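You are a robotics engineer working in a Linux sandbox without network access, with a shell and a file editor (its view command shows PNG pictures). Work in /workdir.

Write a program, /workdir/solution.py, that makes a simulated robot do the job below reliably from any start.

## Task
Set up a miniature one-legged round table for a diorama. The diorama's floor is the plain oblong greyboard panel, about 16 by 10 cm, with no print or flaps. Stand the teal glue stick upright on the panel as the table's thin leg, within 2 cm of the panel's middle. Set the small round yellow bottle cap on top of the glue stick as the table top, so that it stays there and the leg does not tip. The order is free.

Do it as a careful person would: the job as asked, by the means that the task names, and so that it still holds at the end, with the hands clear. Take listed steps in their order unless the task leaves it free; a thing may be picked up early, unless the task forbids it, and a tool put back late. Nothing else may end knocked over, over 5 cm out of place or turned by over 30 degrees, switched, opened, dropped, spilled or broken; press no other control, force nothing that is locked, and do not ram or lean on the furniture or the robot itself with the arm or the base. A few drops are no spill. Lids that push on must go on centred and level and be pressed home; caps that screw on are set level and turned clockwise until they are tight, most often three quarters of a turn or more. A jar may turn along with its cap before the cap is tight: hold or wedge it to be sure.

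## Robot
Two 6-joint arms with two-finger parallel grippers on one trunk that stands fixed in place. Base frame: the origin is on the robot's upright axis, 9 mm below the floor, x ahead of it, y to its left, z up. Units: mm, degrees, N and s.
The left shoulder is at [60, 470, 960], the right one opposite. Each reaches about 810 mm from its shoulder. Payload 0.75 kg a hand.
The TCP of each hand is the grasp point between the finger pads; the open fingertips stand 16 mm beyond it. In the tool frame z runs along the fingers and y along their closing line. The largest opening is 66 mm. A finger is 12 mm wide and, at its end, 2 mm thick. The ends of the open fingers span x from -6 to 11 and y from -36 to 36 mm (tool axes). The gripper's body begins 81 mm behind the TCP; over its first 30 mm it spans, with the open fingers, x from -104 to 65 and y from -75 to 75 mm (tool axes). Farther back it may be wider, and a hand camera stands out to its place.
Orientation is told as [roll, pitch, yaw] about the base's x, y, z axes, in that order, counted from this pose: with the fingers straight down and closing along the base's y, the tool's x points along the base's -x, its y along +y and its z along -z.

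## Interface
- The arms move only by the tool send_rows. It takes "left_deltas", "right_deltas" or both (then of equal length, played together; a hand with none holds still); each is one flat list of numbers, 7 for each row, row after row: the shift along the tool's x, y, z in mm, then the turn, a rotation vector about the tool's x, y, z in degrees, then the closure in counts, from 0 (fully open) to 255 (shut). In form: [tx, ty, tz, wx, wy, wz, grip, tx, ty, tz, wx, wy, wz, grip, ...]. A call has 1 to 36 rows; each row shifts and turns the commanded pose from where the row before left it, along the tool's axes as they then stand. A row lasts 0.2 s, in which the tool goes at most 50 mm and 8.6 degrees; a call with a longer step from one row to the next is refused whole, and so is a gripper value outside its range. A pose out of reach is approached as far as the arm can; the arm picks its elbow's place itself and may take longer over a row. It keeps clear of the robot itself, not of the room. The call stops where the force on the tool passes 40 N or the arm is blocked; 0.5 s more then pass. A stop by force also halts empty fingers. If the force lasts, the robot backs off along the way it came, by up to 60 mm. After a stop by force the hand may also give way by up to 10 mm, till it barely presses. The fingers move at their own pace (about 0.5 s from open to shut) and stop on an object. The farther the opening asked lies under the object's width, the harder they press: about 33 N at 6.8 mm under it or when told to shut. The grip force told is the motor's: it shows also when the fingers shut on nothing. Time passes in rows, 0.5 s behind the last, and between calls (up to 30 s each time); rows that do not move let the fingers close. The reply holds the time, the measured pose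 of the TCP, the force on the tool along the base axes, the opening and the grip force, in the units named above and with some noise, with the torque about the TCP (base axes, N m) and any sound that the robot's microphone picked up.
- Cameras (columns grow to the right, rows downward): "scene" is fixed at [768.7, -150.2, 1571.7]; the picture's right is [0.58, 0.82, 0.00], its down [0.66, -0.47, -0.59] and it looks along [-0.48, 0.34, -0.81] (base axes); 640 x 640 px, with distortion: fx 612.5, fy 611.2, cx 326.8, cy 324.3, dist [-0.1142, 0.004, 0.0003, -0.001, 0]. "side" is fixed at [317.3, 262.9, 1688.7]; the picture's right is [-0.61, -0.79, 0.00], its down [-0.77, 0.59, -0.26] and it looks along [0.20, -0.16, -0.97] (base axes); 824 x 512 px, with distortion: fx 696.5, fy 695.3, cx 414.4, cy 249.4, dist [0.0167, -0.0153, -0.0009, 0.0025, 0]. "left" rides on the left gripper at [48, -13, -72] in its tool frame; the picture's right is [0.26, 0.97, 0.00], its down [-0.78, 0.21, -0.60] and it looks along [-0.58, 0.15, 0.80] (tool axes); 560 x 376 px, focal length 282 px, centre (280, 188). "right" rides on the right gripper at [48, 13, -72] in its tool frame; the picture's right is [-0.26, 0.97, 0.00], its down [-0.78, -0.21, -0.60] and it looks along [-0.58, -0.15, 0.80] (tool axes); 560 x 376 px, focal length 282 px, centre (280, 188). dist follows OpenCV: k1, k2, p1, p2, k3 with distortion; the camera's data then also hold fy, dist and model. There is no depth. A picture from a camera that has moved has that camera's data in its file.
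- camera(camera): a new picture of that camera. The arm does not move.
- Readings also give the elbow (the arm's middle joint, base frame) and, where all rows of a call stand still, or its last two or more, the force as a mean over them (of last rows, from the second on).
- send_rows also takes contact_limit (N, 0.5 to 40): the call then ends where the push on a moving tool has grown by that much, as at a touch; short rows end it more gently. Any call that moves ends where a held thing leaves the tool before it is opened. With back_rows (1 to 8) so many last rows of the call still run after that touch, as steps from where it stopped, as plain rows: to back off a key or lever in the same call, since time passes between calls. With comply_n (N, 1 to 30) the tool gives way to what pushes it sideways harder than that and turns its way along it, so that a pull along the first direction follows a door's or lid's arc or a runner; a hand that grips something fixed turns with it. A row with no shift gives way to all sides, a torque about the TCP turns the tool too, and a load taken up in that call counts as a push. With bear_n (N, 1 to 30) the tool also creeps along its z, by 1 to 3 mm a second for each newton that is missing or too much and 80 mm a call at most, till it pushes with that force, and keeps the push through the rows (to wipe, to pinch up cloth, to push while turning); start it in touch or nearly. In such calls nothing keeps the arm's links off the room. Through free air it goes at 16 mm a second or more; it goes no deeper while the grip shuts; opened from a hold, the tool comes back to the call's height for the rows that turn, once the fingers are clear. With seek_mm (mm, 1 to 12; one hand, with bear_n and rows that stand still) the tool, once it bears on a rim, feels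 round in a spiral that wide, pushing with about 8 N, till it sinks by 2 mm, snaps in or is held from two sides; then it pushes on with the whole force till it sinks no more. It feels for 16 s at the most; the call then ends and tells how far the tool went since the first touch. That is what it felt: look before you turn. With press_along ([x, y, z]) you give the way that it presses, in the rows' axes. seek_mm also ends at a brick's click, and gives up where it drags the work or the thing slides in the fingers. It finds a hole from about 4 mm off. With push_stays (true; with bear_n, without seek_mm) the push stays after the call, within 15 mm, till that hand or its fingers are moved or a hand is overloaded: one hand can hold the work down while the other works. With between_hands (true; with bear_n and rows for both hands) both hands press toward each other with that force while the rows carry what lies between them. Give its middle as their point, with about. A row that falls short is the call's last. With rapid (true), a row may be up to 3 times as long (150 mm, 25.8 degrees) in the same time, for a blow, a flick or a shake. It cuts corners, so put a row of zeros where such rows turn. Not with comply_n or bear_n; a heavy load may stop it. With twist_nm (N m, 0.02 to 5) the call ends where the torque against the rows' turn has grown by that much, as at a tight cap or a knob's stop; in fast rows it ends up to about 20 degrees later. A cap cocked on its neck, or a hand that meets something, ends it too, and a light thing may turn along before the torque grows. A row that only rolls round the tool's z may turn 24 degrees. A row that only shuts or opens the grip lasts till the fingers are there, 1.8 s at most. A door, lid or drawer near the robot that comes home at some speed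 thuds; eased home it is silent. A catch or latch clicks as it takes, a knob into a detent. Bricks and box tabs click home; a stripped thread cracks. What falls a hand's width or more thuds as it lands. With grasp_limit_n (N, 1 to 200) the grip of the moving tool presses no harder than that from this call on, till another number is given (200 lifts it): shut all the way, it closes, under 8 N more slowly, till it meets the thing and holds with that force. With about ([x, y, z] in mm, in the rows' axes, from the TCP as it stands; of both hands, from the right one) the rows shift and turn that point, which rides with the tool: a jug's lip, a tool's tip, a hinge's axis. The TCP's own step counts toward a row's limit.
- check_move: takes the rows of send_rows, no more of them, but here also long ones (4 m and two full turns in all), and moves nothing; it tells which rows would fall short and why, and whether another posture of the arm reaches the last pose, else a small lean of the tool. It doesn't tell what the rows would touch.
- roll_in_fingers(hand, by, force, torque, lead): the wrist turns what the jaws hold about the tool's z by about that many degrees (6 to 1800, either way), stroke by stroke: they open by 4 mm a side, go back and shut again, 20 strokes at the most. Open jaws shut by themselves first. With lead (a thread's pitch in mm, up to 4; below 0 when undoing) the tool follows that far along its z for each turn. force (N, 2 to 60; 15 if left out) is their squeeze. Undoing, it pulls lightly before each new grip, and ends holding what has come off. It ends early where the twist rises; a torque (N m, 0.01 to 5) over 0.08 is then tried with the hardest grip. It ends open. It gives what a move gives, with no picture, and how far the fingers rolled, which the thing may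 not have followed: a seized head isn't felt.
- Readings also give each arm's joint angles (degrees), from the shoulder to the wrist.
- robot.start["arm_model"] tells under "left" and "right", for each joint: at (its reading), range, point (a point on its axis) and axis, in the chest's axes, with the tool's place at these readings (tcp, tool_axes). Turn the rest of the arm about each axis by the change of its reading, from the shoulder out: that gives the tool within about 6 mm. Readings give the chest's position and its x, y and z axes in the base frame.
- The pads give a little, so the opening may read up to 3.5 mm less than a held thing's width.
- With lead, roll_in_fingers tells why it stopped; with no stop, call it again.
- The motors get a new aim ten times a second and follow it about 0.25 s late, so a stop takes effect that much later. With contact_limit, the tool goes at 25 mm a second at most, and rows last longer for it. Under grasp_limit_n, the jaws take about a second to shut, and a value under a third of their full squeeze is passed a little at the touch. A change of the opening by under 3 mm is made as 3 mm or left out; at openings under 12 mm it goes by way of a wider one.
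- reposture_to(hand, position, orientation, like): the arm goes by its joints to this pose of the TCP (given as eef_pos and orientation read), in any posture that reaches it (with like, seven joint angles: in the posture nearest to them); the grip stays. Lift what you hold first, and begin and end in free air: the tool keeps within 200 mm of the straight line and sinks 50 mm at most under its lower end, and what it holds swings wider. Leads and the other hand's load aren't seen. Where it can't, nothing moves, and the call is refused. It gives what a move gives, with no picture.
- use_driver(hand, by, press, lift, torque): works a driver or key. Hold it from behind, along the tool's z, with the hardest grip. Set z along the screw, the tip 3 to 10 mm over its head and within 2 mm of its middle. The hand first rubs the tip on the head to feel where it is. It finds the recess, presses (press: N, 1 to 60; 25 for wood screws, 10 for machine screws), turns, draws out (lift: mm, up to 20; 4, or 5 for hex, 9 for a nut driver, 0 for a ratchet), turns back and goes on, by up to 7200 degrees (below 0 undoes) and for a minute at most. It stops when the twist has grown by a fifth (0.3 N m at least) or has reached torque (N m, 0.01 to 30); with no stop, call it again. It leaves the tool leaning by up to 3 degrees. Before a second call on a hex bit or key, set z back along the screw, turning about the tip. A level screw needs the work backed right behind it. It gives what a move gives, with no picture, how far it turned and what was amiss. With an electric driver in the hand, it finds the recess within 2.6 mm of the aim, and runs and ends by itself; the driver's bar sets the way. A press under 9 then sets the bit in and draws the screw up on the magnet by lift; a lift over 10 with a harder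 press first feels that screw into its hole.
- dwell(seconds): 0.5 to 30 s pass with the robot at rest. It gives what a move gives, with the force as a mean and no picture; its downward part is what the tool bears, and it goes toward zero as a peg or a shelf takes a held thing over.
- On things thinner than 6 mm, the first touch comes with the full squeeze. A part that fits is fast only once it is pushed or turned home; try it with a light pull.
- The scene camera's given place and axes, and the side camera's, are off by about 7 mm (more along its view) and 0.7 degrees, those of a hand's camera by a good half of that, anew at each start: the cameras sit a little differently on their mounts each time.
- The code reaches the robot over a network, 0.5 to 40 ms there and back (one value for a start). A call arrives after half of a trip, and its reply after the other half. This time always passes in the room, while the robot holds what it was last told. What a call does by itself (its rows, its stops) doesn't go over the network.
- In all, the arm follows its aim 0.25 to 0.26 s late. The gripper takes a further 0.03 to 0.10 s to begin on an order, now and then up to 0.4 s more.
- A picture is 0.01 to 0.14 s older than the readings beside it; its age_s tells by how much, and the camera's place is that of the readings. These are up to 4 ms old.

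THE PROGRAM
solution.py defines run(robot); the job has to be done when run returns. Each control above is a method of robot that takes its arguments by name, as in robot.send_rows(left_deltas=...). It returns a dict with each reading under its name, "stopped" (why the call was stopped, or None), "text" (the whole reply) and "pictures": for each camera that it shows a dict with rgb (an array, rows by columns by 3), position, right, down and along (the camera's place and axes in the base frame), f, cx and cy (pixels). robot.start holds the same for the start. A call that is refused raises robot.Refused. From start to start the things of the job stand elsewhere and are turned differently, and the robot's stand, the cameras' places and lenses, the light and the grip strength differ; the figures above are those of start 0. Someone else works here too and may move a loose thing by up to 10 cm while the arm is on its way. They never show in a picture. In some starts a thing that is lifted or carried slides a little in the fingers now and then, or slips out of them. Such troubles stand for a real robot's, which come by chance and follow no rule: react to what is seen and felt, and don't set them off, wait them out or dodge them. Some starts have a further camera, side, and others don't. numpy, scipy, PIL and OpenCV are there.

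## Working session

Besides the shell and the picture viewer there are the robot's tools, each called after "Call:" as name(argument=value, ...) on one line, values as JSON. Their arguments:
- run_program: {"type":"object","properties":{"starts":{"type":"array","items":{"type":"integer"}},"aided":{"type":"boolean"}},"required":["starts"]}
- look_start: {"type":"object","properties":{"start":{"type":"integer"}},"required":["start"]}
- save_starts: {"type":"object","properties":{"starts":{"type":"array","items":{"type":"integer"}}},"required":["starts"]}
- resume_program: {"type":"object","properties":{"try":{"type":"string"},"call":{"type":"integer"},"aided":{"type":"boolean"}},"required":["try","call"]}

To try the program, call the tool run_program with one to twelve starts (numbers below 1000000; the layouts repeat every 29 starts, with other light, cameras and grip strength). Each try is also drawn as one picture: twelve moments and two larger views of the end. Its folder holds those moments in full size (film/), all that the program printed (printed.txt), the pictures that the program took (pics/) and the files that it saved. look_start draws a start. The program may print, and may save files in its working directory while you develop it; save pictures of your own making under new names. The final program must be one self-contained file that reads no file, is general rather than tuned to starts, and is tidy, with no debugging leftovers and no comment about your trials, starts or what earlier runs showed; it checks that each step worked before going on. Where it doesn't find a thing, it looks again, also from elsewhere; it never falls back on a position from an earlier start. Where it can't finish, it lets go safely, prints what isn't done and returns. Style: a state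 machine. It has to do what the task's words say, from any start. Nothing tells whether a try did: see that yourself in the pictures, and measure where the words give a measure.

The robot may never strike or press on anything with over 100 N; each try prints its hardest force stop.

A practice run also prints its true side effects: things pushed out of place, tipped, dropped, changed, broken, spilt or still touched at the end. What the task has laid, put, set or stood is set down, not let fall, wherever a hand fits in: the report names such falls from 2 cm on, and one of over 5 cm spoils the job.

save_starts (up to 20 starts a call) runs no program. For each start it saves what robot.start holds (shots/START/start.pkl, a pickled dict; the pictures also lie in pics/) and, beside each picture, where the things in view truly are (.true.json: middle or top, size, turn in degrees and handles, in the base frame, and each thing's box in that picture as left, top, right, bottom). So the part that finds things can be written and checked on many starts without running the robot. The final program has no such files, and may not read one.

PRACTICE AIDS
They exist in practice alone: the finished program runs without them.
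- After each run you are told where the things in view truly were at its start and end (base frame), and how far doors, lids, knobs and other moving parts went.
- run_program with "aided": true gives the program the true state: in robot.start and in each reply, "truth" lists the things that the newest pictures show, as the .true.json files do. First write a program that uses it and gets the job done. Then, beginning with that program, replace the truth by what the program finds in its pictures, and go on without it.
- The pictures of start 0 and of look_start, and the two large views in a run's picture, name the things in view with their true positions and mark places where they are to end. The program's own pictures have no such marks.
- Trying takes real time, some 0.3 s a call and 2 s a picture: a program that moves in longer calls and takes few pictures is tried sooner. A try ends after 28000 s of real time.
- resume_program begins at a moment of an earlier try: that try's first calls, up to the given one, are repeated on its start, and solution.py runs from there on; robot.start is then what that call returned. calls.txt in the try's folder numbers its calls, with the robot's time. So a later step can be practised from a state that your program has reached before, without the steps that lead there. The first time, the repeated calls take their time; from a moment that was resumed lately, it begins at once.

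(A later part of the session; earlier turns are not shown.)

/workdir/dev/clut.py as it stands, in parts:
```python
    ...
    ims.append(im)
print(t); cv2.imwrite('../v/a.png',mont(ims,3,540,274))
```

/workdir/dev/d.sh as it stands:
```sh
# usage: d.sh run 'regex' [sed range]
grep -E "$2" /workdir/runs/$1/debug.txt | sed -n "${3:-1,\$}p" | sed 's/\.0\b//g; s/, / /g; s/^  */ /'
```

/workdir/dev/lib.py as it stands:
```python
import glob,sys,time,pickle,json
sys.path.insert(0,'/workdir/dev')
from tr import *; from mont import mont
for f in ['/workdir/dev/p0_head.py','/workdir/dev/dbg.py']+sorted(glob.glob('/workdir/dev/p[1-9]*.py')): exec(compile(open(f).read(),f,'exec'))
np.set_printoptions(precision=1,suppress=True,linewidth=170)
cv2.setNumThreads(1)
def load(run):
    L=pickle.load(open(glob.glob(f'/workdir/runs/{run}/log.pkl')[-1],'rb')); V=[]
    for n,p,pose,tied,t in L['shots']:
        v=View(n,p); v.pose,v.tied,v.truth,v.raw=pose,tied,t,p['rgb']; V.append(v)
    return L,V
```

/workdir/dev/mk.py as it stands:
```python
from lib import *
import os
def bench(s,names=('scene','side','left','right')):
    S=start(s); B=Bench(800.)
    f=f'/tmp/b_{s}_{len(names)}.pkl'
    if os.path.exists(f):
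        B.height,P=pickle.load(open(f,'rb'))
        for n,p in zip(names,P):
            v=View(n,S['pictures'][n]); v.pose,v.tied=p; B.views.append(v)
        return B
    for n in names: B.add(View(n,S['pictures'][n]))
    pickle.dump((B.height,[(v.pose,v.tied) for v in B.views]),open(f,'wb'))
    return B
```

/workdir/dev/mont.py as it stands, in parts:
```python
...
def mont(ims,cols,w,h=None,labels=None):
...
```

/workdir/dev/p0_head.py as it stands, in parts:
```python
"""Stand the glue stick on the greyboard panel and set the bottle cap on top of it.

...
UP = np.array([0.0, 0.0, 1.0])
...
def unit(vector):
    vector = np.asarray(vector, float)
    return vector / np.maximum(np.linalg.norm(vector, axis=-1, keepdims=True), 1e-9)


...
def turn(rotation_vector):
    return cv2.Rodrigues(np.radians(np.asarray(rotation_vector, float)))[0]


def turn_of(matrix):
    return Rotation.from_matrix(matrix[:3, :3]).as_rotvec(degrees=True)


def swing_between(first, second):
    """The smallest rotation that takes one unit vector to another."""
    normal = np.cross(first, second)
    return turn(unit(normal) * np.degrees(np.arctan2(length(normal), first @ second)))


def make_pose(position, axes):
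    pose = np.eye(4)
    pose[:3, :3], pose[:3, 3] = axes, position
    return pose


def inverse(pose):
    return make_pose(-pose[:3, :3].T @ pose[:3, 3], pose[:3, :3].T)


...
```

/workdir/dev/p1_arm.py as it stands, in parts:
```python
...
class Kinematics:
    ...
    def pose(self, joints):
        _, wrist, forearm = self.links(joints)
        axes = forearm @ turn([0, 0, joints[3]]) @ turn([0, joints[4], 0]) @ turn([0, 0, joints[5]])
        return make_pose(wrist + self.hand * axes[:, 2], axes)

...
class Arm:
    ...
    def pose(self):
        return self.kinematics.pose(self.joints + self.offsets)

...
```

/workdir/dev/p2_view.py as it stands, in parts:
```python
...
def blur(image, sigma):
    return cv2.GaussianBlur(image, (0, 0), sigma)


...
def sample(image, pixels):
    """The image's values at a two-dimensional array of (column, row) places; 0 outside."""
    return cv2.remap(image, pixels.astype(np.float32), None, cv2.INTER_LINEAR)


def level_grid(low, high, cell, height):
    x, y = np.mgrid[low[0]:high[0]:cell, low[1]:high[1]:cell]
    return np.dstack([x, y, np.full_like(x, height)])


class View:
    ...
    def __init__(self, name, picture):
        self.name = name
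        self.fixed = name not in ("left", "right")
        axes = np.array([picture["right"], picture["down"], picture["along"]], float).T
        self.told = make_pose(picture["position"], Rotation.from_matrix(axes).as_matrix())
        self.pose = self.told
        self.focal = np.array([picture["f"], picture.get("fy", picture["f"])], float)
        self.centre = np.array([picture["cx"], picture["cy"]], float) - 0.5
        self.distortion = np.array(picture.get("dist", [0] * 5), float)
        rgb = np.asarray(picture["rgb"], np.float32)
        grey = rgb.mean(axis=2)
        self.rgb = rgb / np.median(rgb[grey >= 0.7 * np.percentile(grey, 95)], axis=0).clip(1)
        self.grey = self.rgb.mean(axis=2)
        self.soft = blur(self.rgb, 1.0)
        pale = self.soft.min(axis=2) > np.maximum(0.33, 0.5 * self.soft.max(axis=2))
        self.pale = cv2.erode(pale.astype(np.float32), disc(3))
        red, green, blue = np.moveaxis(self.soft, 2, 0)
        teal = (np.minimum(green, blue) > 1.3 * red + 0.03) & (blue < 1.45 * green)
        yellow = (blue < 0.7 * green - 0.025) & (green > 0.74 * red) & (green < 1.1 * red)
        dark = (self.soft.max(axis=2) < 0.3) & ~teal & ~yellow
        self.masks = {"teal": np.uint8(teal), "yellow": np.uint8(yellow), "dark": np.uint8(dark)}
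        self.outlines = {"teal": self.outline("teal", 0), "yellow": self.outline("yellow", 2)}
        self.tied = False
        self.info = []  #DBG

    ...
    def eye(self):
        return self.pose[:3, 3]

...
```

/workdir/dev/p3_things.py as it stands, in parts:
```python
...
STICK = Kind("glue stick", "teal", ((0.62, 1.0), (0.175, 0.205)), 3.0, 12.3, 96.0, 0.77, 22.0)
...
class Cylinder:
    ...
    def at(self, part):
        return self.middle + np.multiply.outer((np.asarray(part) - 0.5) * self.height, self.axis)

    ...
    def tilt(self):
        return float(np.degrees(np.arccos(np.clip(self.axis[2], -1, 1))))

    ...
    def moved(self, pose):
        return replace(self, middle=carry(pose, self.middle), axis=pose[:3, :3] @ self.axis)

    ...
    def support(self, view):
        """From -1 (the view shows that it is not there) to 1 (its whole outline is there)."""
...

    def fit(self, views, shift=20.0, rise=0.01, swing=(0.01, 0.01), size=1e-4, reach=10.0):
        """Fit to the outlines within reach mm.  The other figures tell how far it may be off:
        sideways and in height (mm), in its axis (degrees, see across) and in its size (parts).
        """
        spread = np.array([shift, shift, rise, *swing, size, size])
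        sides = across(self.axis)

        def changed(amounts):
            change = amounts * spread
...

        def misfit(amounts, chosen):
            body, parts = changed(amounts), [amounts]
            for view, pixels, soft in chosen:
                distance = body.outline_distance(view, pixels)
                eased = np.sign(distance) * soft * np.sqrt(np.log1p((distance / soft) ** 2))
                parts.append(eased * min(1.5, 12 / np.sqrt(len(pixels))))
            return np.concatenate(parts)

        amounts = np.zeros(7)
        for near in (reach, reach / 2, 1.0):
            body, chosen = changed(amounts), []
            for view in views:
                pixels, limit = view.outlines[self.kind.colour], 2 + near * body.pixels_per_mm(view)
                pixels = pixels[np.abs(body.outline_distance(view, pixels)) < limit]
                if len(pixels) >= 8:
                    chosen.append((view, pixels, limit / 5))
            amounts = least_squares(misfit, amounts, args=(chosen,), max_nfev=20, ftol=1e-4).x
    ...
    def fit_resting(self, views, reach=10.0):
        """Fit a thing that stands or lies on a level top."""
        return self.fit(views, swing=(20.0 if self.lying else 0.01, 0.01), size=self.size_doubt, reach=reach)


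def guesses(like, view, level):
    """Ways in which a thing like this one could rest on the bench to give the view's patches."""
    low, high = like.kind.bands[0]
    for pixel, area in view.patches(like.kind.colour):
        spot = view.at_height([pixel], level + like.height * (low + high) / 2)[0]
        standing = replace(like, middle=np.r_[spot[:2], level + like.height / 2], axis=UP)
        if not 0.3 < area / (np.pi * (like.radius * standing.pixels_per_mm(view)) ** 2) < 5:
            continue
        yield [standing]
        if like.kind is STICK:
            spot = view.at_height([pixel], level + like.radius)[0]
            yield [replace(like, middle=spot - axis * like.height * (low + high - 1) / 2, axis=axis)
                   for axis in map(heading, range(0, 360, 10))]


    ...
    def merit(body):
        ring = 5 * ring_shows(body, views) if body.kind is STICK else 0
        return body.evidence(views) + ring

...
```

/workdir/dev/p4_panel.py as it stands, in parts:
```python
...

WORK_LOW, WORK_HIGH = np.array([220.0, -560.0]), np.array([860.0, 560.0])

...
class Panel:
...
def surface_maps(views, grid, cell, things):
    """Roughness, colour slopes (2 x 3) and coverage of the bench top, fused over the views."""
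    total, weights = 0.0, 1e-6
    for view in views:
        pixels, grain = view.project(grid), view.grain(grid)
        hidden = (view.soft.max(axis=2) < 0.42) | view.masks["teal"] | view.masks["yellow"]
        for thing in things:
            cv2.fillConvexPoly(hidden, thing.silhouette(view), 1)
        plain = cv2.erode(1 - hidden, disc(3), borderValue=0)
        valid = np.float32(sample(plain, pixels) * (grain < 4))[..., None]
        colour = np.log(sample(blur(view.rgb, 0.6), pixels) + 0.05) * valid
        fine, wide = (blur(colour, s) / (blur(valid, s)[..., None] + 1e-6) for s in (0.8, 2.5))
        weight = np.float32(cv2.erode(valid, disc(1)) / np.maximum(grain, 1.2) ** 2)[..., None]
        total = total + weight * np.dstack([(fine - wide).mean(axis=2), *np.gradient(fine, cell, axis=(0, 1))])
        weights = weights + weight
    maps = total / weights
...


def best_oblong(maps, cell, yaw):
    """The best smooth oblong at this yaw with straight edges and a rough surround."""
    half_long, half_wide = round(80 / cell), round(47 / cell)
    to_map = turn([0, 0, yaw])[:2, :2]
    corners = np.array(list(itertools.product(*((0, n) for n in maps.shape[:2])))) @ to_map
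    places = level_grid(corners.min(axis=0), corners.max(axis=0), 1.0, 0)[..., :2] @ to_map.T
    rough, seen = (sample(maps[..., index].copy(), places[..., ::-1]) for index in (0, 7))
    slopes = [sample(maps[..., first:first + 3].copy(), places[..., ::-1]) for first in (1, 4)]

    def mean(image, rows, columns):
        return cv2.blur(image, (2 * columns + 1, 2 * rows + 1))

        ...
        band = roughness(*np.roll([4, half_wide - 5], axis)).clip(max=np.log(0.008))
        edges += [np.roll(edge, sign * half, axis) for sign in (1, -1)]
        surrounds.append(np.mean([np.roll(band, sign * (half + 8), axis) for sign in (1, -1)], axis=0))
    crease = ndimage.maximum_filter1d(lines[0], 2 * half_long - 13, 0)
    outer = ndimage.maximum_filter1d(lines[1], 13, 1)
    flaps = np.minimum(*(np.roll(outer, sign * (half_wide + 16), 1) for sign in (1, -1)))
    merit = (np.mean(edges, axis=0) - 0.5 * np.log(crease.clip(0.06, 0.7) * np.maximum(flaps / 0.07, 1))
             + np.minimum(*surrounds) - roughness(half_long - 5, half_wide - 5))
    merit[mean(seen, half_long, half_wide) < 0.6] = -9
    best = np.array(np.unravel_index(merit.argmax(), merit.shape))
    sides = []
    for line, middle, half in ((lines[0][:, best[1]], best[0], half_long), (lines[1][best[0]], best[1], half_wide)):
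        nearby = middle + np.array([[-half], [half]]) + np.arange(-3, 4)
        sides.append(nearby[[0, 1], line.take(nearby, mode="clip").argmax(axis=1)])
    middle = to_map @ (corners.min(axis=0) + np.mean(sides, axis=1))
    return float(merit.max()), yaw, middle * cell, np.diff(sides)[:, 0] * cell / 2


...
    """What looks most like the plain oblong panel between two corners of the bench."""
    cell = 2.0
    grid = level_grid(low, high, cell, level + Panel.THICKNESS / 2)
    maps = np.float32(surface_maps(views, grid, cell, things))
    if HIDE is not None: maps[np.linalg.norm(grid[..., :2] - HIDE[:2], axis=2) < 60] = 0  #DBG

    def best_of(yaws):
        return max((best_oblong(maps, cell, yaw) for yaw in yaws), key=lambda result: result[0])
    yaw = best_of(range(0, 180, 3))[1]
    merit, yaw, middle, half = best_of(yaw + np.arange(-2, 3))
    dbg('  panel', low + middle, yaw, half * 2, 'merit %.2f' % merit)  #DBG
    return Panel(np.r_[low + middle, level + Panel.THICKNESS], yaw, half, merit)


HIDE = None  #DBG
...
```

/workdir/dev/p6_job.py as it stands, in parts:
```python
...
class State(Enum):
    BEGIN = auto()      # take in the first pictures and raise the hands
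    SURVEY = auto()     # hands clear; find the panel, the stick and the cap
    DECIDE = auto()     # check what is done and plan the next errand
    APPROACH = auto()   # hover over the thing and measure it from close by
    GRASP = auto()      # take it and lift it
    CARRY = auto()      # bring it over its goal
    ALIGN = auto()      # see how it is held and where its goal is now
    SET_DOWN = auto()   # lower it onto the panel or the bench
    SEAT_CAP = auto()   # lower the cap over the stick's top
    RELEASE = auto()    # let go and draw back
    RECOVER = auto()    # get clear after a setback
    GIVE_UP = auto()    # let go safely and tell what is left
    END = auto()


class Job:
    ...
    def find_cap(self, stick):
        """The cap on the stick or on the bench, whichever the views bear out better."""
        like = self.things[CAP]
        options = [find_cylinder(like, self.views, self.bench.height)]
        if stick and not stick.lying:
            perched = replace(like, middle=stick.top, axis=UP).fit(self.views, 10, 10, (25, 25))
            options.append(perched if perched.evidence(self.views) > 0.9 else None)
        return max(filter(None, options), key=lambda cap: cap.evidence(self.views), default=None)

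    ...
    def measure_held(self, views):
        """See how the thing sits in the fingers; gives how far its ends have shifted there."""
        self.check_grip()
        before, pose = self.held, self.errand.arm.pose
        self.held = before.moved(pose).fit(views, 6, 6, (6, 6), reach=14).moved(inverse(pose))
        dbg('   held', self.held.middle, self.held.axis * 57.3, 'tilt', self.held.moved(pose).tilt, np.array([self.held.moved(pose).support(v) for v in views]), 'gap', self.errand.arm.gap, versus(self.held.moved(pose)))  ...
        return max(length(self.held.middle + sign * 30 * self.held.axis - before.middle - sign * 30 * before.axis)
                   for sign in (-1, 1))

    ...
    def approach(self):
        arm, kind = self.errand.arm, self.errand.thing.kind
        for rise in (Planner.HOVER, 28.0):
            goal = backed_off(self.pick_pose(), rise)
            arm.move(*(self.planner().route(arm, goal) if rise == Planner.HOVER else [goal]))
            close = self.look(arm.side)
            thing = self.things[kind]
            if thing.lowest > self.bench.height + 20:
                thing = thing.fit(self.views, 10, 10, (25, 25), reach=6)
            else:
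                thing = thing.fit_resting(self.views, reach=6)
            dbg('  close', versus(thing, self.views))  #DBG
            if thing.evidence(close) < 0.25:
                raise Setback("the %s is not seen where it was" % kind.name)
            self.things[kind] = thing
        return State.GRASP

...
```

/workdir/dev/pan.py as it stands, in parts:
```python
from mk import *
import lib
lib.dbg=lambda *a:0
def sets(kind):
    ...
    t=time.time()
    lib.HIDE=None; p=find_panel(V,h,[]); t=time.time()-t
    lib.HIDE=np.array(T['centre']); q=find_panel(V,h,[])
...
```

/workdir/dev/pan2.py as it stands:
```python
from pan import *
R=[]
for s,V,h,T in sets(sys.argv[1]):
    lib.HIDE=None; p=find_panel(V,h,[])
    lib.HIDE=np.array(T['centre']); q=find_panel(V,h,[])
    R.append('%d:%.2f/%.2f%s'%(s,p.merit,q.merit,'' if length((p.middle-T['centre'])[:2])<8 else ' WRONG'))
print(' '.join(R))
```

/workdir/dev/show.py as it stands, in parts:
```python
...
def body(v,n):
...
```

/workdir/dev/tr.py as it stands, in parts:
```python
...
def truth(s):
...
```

View /workdir/v/a.png

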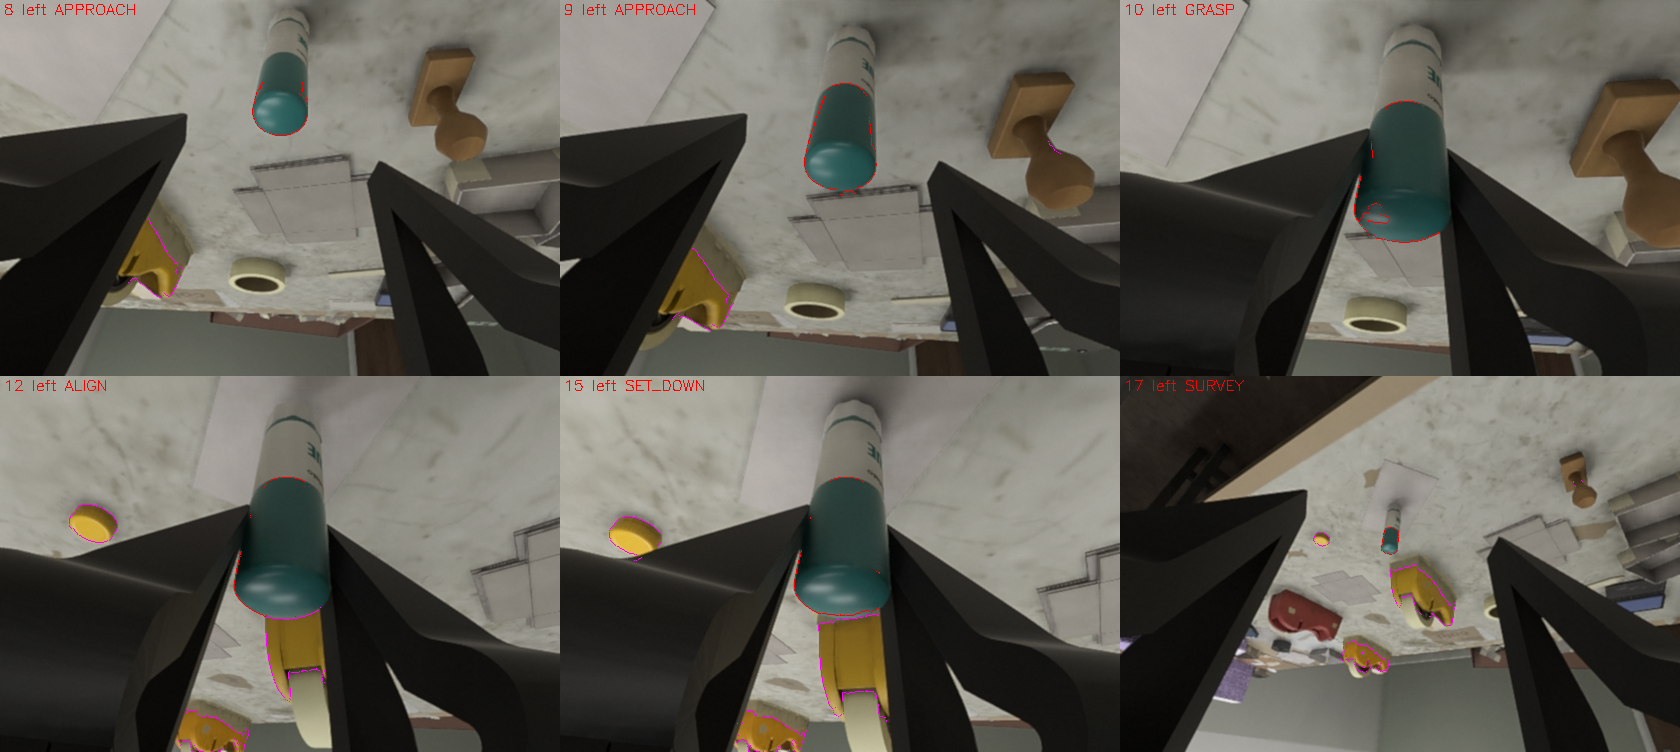

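```bash
cd /workdir/dev; export OMP_NUM_THREADS=1; cat > pm.py <<'E'
from show import *
import lib
ims=[]
for run,a in (('009_start58',16),('009_start58',11),('009_start67',None)):
    L,V=load(run)
    if a is None: a=[i for i,v in enumerate(V) if v.truth['tag']=='SET_DOWN'][-1]+1
    W=V[a:a+4]; h=L['height']; c=body(W[-1],'greyboard panel'); t=W[-1].truth['truth']['glue stick']
    st=Cylinder(STICK,body(W[-1],'glue stick')+[0,0,h+1-c[2]],UP,12.8,t['size'][2])
    g=level_grid(c[:2]-130,c[:2]+130,2.,h+1); m=surface_maps(W,g,2.,[st])
    ims+=[np.uint8(np.repeat(m[...,:1]*12000,3,2).clip(0,255)), np.uint8((128+127*m[...,1:4]).clip(0,255)),np.uint8((128+127*m[...,4:7]).clip(0,255))]
    p=find_panel(W,h,[st],c[:2]-130,c[:2]+130); print(p.middle-c,p.merit)
cv2.imwrite('../v/a.png',mont(ims,6,300,300))
E
python pm.py
```

```text
[2.8 1.9 4.4] 0.48922000865674065
[-99.9 -94.9   4.4] 0.016172468662261963
[0.4 4.1 2.5] 0.23990111093258903
```

View /workdir/v/a.png

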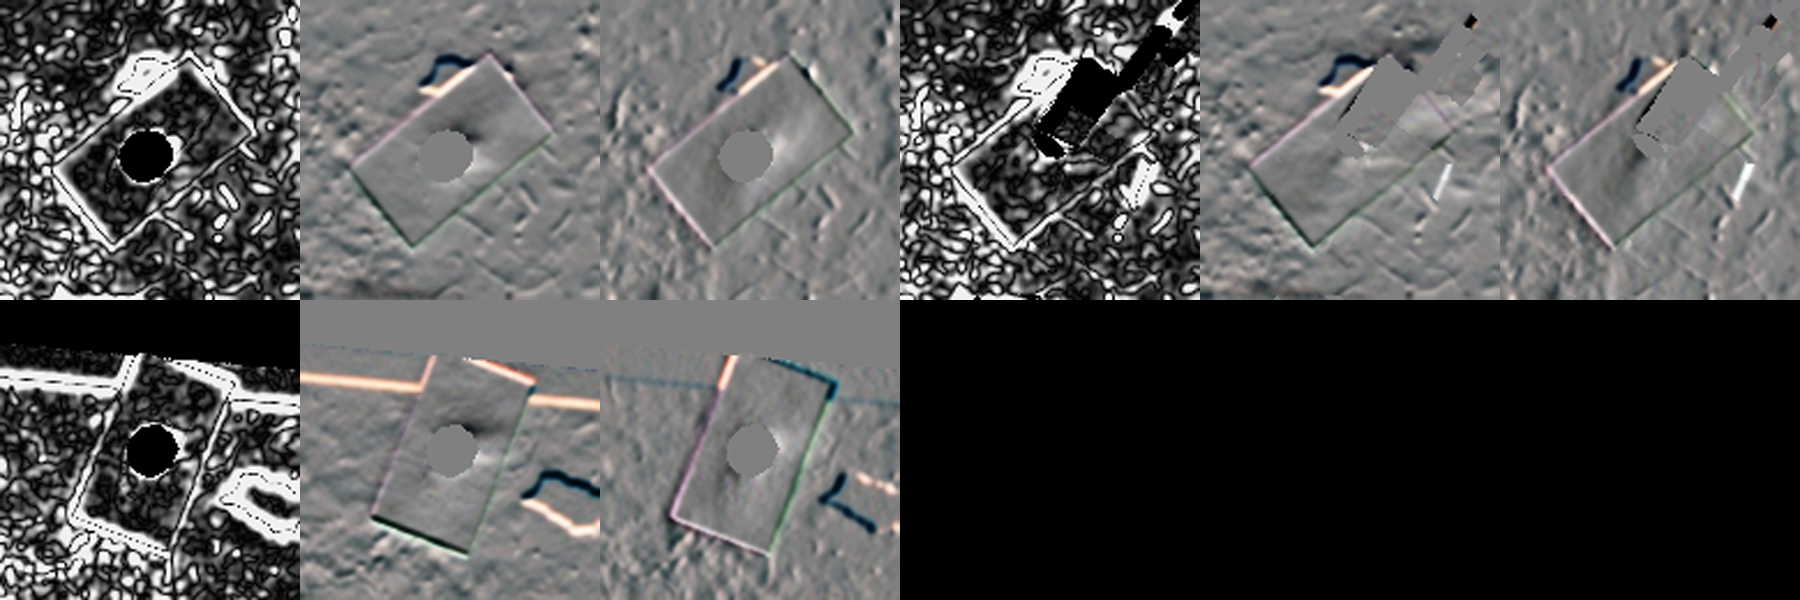

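```bash
cd /workdir && python - <<'E'
s=open('dev/p4_panel.py').read()
s=s.replace('''    maps = total / weights
    return np.dstack([np.minimum(np.abs(maps[..., 0]), 0.02), np.tanh(maps[..., 1:] / 0.025), weights > 0.01])''','''    maps = total / weights
    maps -= blur(maps, 3.0)     # soft shadows
    return np.dstack([np.minimum(np.abs(maps[..., 0]), 0.015), np.tanh(maps[..., 1:] / 0.017), weights > 0.01])''')
s=s.replace("def best_oblong(maps, cell, yaw):","def best_oblong(maps, favour, cell, yaw):")
s=s.replace("    merit[mean(seen","    merit += sample(favour, places[..., ::-1])\n    merit[mean(seen")
s=s.replace("def find_panel(views, level, things, low=WORK_LOW, high=WORK_HIGH):","def find_panel(views, level, things, last):")
s=s.replace('''"""What looks most like the plain oblong panel between two corners of the bench."""''','''"""What looks most like the plain oblong panel; its last known place is favoured."""''')
s=s.replace("level_grid(low, high, cell, level + Panel","level_grid(WORK_LOW, WORK_HIGH, cell, level + Panel").replace("low + middle","WORK_LOW + middle")
s=s.replace('''    if HIDE is''','''    favour = np.zeros(grid.shape[:2], np.float32)
    if last:
        favour[np.linalg.norm((grid - last.middle)[..., :2], axis=2) < 6] = 0.45
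    if HIDE is''').replace("best_oblong(maps, cell, yaw) for","best_oblong(maps, favour, cell, yaw) for")
s=s.replace("np.array([220.0, -560.0]), np.array([860.0, 560.0])","np.array([240.0, -480.0]), np.array([800.0, 480.0])")
open('dev/p4_panel.py','w').write(s)
s=open('dev/p2_view.py').read()
s=s.replace('''        teal = (np.minimum(green, blue) > 1.3 * red + 0.03) & (blue < 1.45 * green)
''','''        cool = np.minimum(green, blue) * (blue < 1.45 * green)
        teal = cool > 1.3 * red + 0.03
        teal = ndimage.binary_propagation(teal, mask=teal | (cool > 1.15 * red + 0.022) & (red < 0.5))
''')
open('dev/p2_view.py','w').write(s)
s=open('dev/p3_things.py').read()
s=s.replace("min(1.5, 12 / np.sqrt(len(pixels)))","min(1.0, 6 / np.sqrt(len(pixels)))")
open('dev/p3_things.py','w').write(s)
s=open('dev/pm.py').read()
s=s.replace("c[:2]-130,c[:2]+130); print","None); print")
open('dev/pm.py','w').write(s)
E
sed -i 's/find_panel(V,h,\[\])/find_panel(V,h,[],None)/g' dev/pan.py dev/pan2.py
cd dev; export OMP_NUM_THREADS=1; (python pm.py; python pan2.py survey; python show.py 009_start58 8 10 12 36 40 44 | cut -c1-10) > /tmp/o1 & python pan2.py 0-29 > /tmp/o2; wait; cat /tmp/o1 /tmp/o2; sh d.sh 009_start58 'held' 4,9
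```

```text
[ 1.6 -0.1  4.4] 0.8598277568817139
[-0.1 -1.5  4.4] 0.521475076675415
[ -58.5 -556.9    2.5] 0.5508895371410851
58:1.73/0.41 58:1.72/0.42 59:1.52/0.65 WRONG 59:1.38/0.86 60:1.63/0.32 60:1.56/0.45 61:1.31/0.35 61:1.43/0.33 62:1.57/0.49 62:1.65/0.56 63:1.24/0.35 63:1.03/0.42 64:1.63/0.44 64:1.53/0.56 65:1.26/1.05 65:1.30/0.63 67:1.50/0.67 67:1.24/0.26
[(1, 'left
0:1.53/0.30 1:1.05/0.55 2:1.37/0.34 3:1.41/0.53 4:1.39/0.46 5:0.92/-0.05 6:1.06/0.69 7:1.02/0.70 8:1.17/0.14 9:1.51/0.51 10:1.36/0.26 11:1.28/0.49 12:1.39/0.20 13:1.85/0.20 14:1.14/0.80 15:1.39/0.30 16:1.35/1.02 17:1.21/0.49 18:1.68/0.84 19:1.66/0.40 20:1.31/0.19 21:1.39/0.29 22:1.40/0.60 23:0.96/0.11 24:1.64/0.56 25:0.82/0.33 26:0.96/0.24 27:1.74/0.06 28:1.57/0.48
 held [11.3 1.3 35] [-19 -2 -54] tilt 4.3 [0.4] gap 25.3 [511.7 147.3 860.2] tilt 4.3 d 25.5 h 97.9 sup [] ERR [-0.3 0.3 2.2] true tilt 1 [27 26 95]
 held [17.1 4.2 33.8] [-34.4 -5.4 -45.5] tilt 18.1 [0.2 0.2 0 -1] gap 25.3 [395.6 5.8 887.8] tilt 18.1 d 25.5 h 97.9 sup [] ERR [-0.4 5.8 0.8] true tilt 4 [27 26 95]
 held [24.6 -6.2 31] [-41.3 7.6 -39] tilt 16 [0.3 -0 0 -0.2] gap 25.3 [394.8 5 891.3] tilt 16 d 25.5 h 97.9 sup [] ERR [-11.2 8 -1.7] true tilt 22 [27 26 95]
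 held [24.7 1.3 22.1] [-51.4 0.7 -25.3] tilt 18.6 [0.2 -0.3 0 -0] gap 25.3 [410 2.9 891] tilt 18.6 d 25.5 h 97.9 sup [] ERR [10 14.9 1] true tilt 32 [27 26 95]
 held [12.4 2 33.1] [-21 -2.7 -53.2] tilt 42.4 [0.2 -0 0 0.6] gap 25.2 [392.7 -14.9 893.1] tilt 42.4 d 25.5 h 97.9 sup [] ERR [1.7 -0.9 2.1] true tilt 48 [27 26 95]
 held [17.4 3.3 32.8] [-34.3 -4.4 -45.7] tilt 15.3 [0.1 0.2 0 0] gap 25.2 [398.2 3.7 891.9] tilt 15.3 d 25.5 h 97.9 sup [] ERR [0.2 5.7 1.9] true tilt 6 [27 26 95]
```

View /workdir/v/a.png

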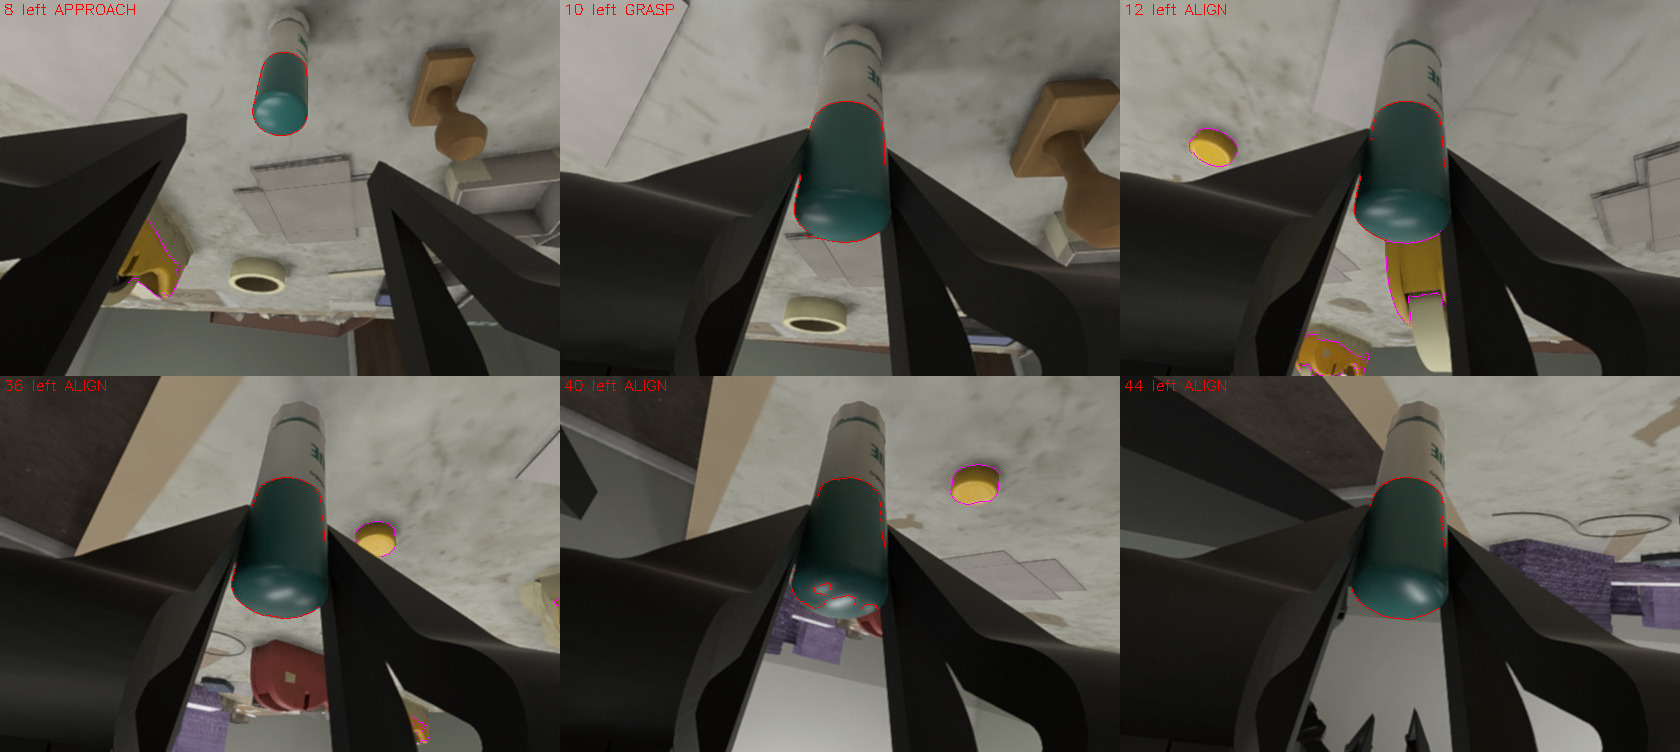

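```bash
cd /workdir && python - <<'E'
s=open('dev/p3_things.py').read()
a=s.index('    def fit(self, views,'); b=s.index('        def misfit(amounts, chosen):')
s=s[:a]+'''    def fit(self, views, shifts, swings, reach, size=0.0):
        """Fit to the outlines within reach mm.  It may be off by about each of the shifts,
        by each of the swings (rotation vectors about where it is gripped) and in its size.
        """
        shifts, swings = np.reshape(shifts, (-1, 3)), np.reshape(swings, (-1, 3))
        pivot = self.at(self.kind.grip_part)

        def changed(amounts):
            growth, shift, swing = np.split(amounts, [2, 2 + len(shifts)])
            radius, height = np.exp(growth * size) * (self.radius, self.height)
            grown, axes = replace(self, radius=radius, height=height), turn(swing @ swings)
            shift = shift @ shifts + UP * (self.lowest - grown.lowest)
            return grown.moved(make_pose(pivot + shift - axes @ pivot, axes))

'''+s[b:]
s=s.replace("amounts = np.zeros(7)","amounts = np.zeros(2 + len(shifts) + len(swings))")
a=s.index('        return self.fit(views, swing=('); b=s.index('def guesses')
s=s[:a]+'''        return self.fit(views, 20 * np.eye(3)[:2], [20 * UP] * self.lying, reach, self.size_doubt)

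    def fit_perched(self, views):
        """Fit a thing that may sit at any height and tilt."""
        return self.fit(views, 10 * np.eye(3), 25 * np.eye(3)[:2], 10.0)

    def fit_held(self, views, tool_axes):
        """Fit a thing that can only slide and pivot between the fingers."""
        return self.fit(views, (tool_axes * [4, 1, 4]).T, (tool_axes * [0.5, 4, 0.5]).T, 12.0)


'''+s[b:]
open('dev/p3_things.py','w').write(s)
s=open('dev/p6_job.py').read()
s=s.replace(".fit(self.views, 10, 10, (25, 25))",".fit_perched(self.views)").replace("thing.fit(self.views, 10, 10, (25, 25), reach=6)","thing.fit_perched(self.views)")
s=s.replace(".fit(views, 6, 6, (6, 6), reach=14)",".fit_held(views, pose[:3, :3])")
open('dev/p6_job.py','w').write(s)
E
cd dev; export OMP_NUM_THREADS=1; cat > held.py <<'E'
from show import *
for run,h0,groups in (('009_start58',Cylinder(STICK,np.array([9.2,.5,33.3]),unit([-14.8,0,-55.3]),12.95,95.9),[[10],[11,12,13,14],[15],[34],[35,36,37,38],[36],[39,40,41,42],[43,44,45,46]]),):
  L,V=load(run)
  for g in groups:
    W=[V[i] for i in g]; v=[w for w in W if w.name=='left'][0]; pose=v.pose@inverse(v.truth['mount']); o=[]
    for d,a in (((0,0,0),0),((3,0,-5),10),((-3,0,6),-10)):
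        p=h0.at(.77); R=turn([0,a,0]); h=h0.moved(make_pose(p+d-R@p,R))
        b=h.moved(pose).fit_held(W,pose[:3,:3]); r=b.moved(inverse(pose))
        o.append(f"{r.foot-h0.foot} {turn_of(swing_between(h0.axis,r.axis))[1]:.1f}")
    print(g,' | '.join(o),np.array([b.support(w) for w in W]))
E
python held.py; python pan.py survey | sed -n 3,4p
```

```text
[10] [ 0.9 -0.3 -0.1] -0.1 | [ 3.9 -0.4 -0.8] 2.6 | [-0.4 -0.3  0.1] -1.2 [0.9]
[11, 12, 13, 14] [-0.1 -0.3  1.1] -0.9 | [ 2.5 -0.1  0.4] 1.2 | [-0.4 -0.4  1.2] -1.1 [ 0.7  0.7  0.3 -0.4]
[15] [-0.8 -0.4  1.4] -0.9 | [ 6.3 -0.1 -0.6] 5.2 | [-1.1 -0.4  1.5] -1.1 [0.9]
[34] [ 5.2 -0.1 -0.6] 3.9 | [ 7.7 -0.2 -1.4] 6.1 | [1.9 0.1 0.2] 1.0 [0.8]
[35, 36, 37, 38] [-0.5  0.3  0.4] -0.8 | [ 5.3  0.2 -1.1] 4.0 | [-0.7  0.2  0.5] -1.0 [ 0.4  0.8  0.  -1. ]
[36] [-0.5  0.1  0.2] -1.0 | [ 4.3  0.1 -0.9] 3.1 | [-0.7  0.   0.3] -1.2 [0.8]
[39, 40, 41, 42] [ 0.  -0.8  1.3] -0.9 | [ 1.7 -1.   1. ] 0.4 | [-3.8 -0.4  2.1] -4.0 [0.4 0.5 0.  0.1]
[43, 44, 45, 46] [ 3.2  0.2 -0.7] 2.1 | [ 4.   0.2 -0.9] 2.8 | [-0.1  0.4  0.2] -0.4 [0.4 0.7 0.  0.3]
59 4 [-7.7 -3.3] 2.0 [2. 4.] 1.52  other 0.65 [617. 468.] 2.3s
59 3 [-5.7 -3.7] 2.0 [2. 4.] 1.38  other 0.86 [612. 452.] 2.4s
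```

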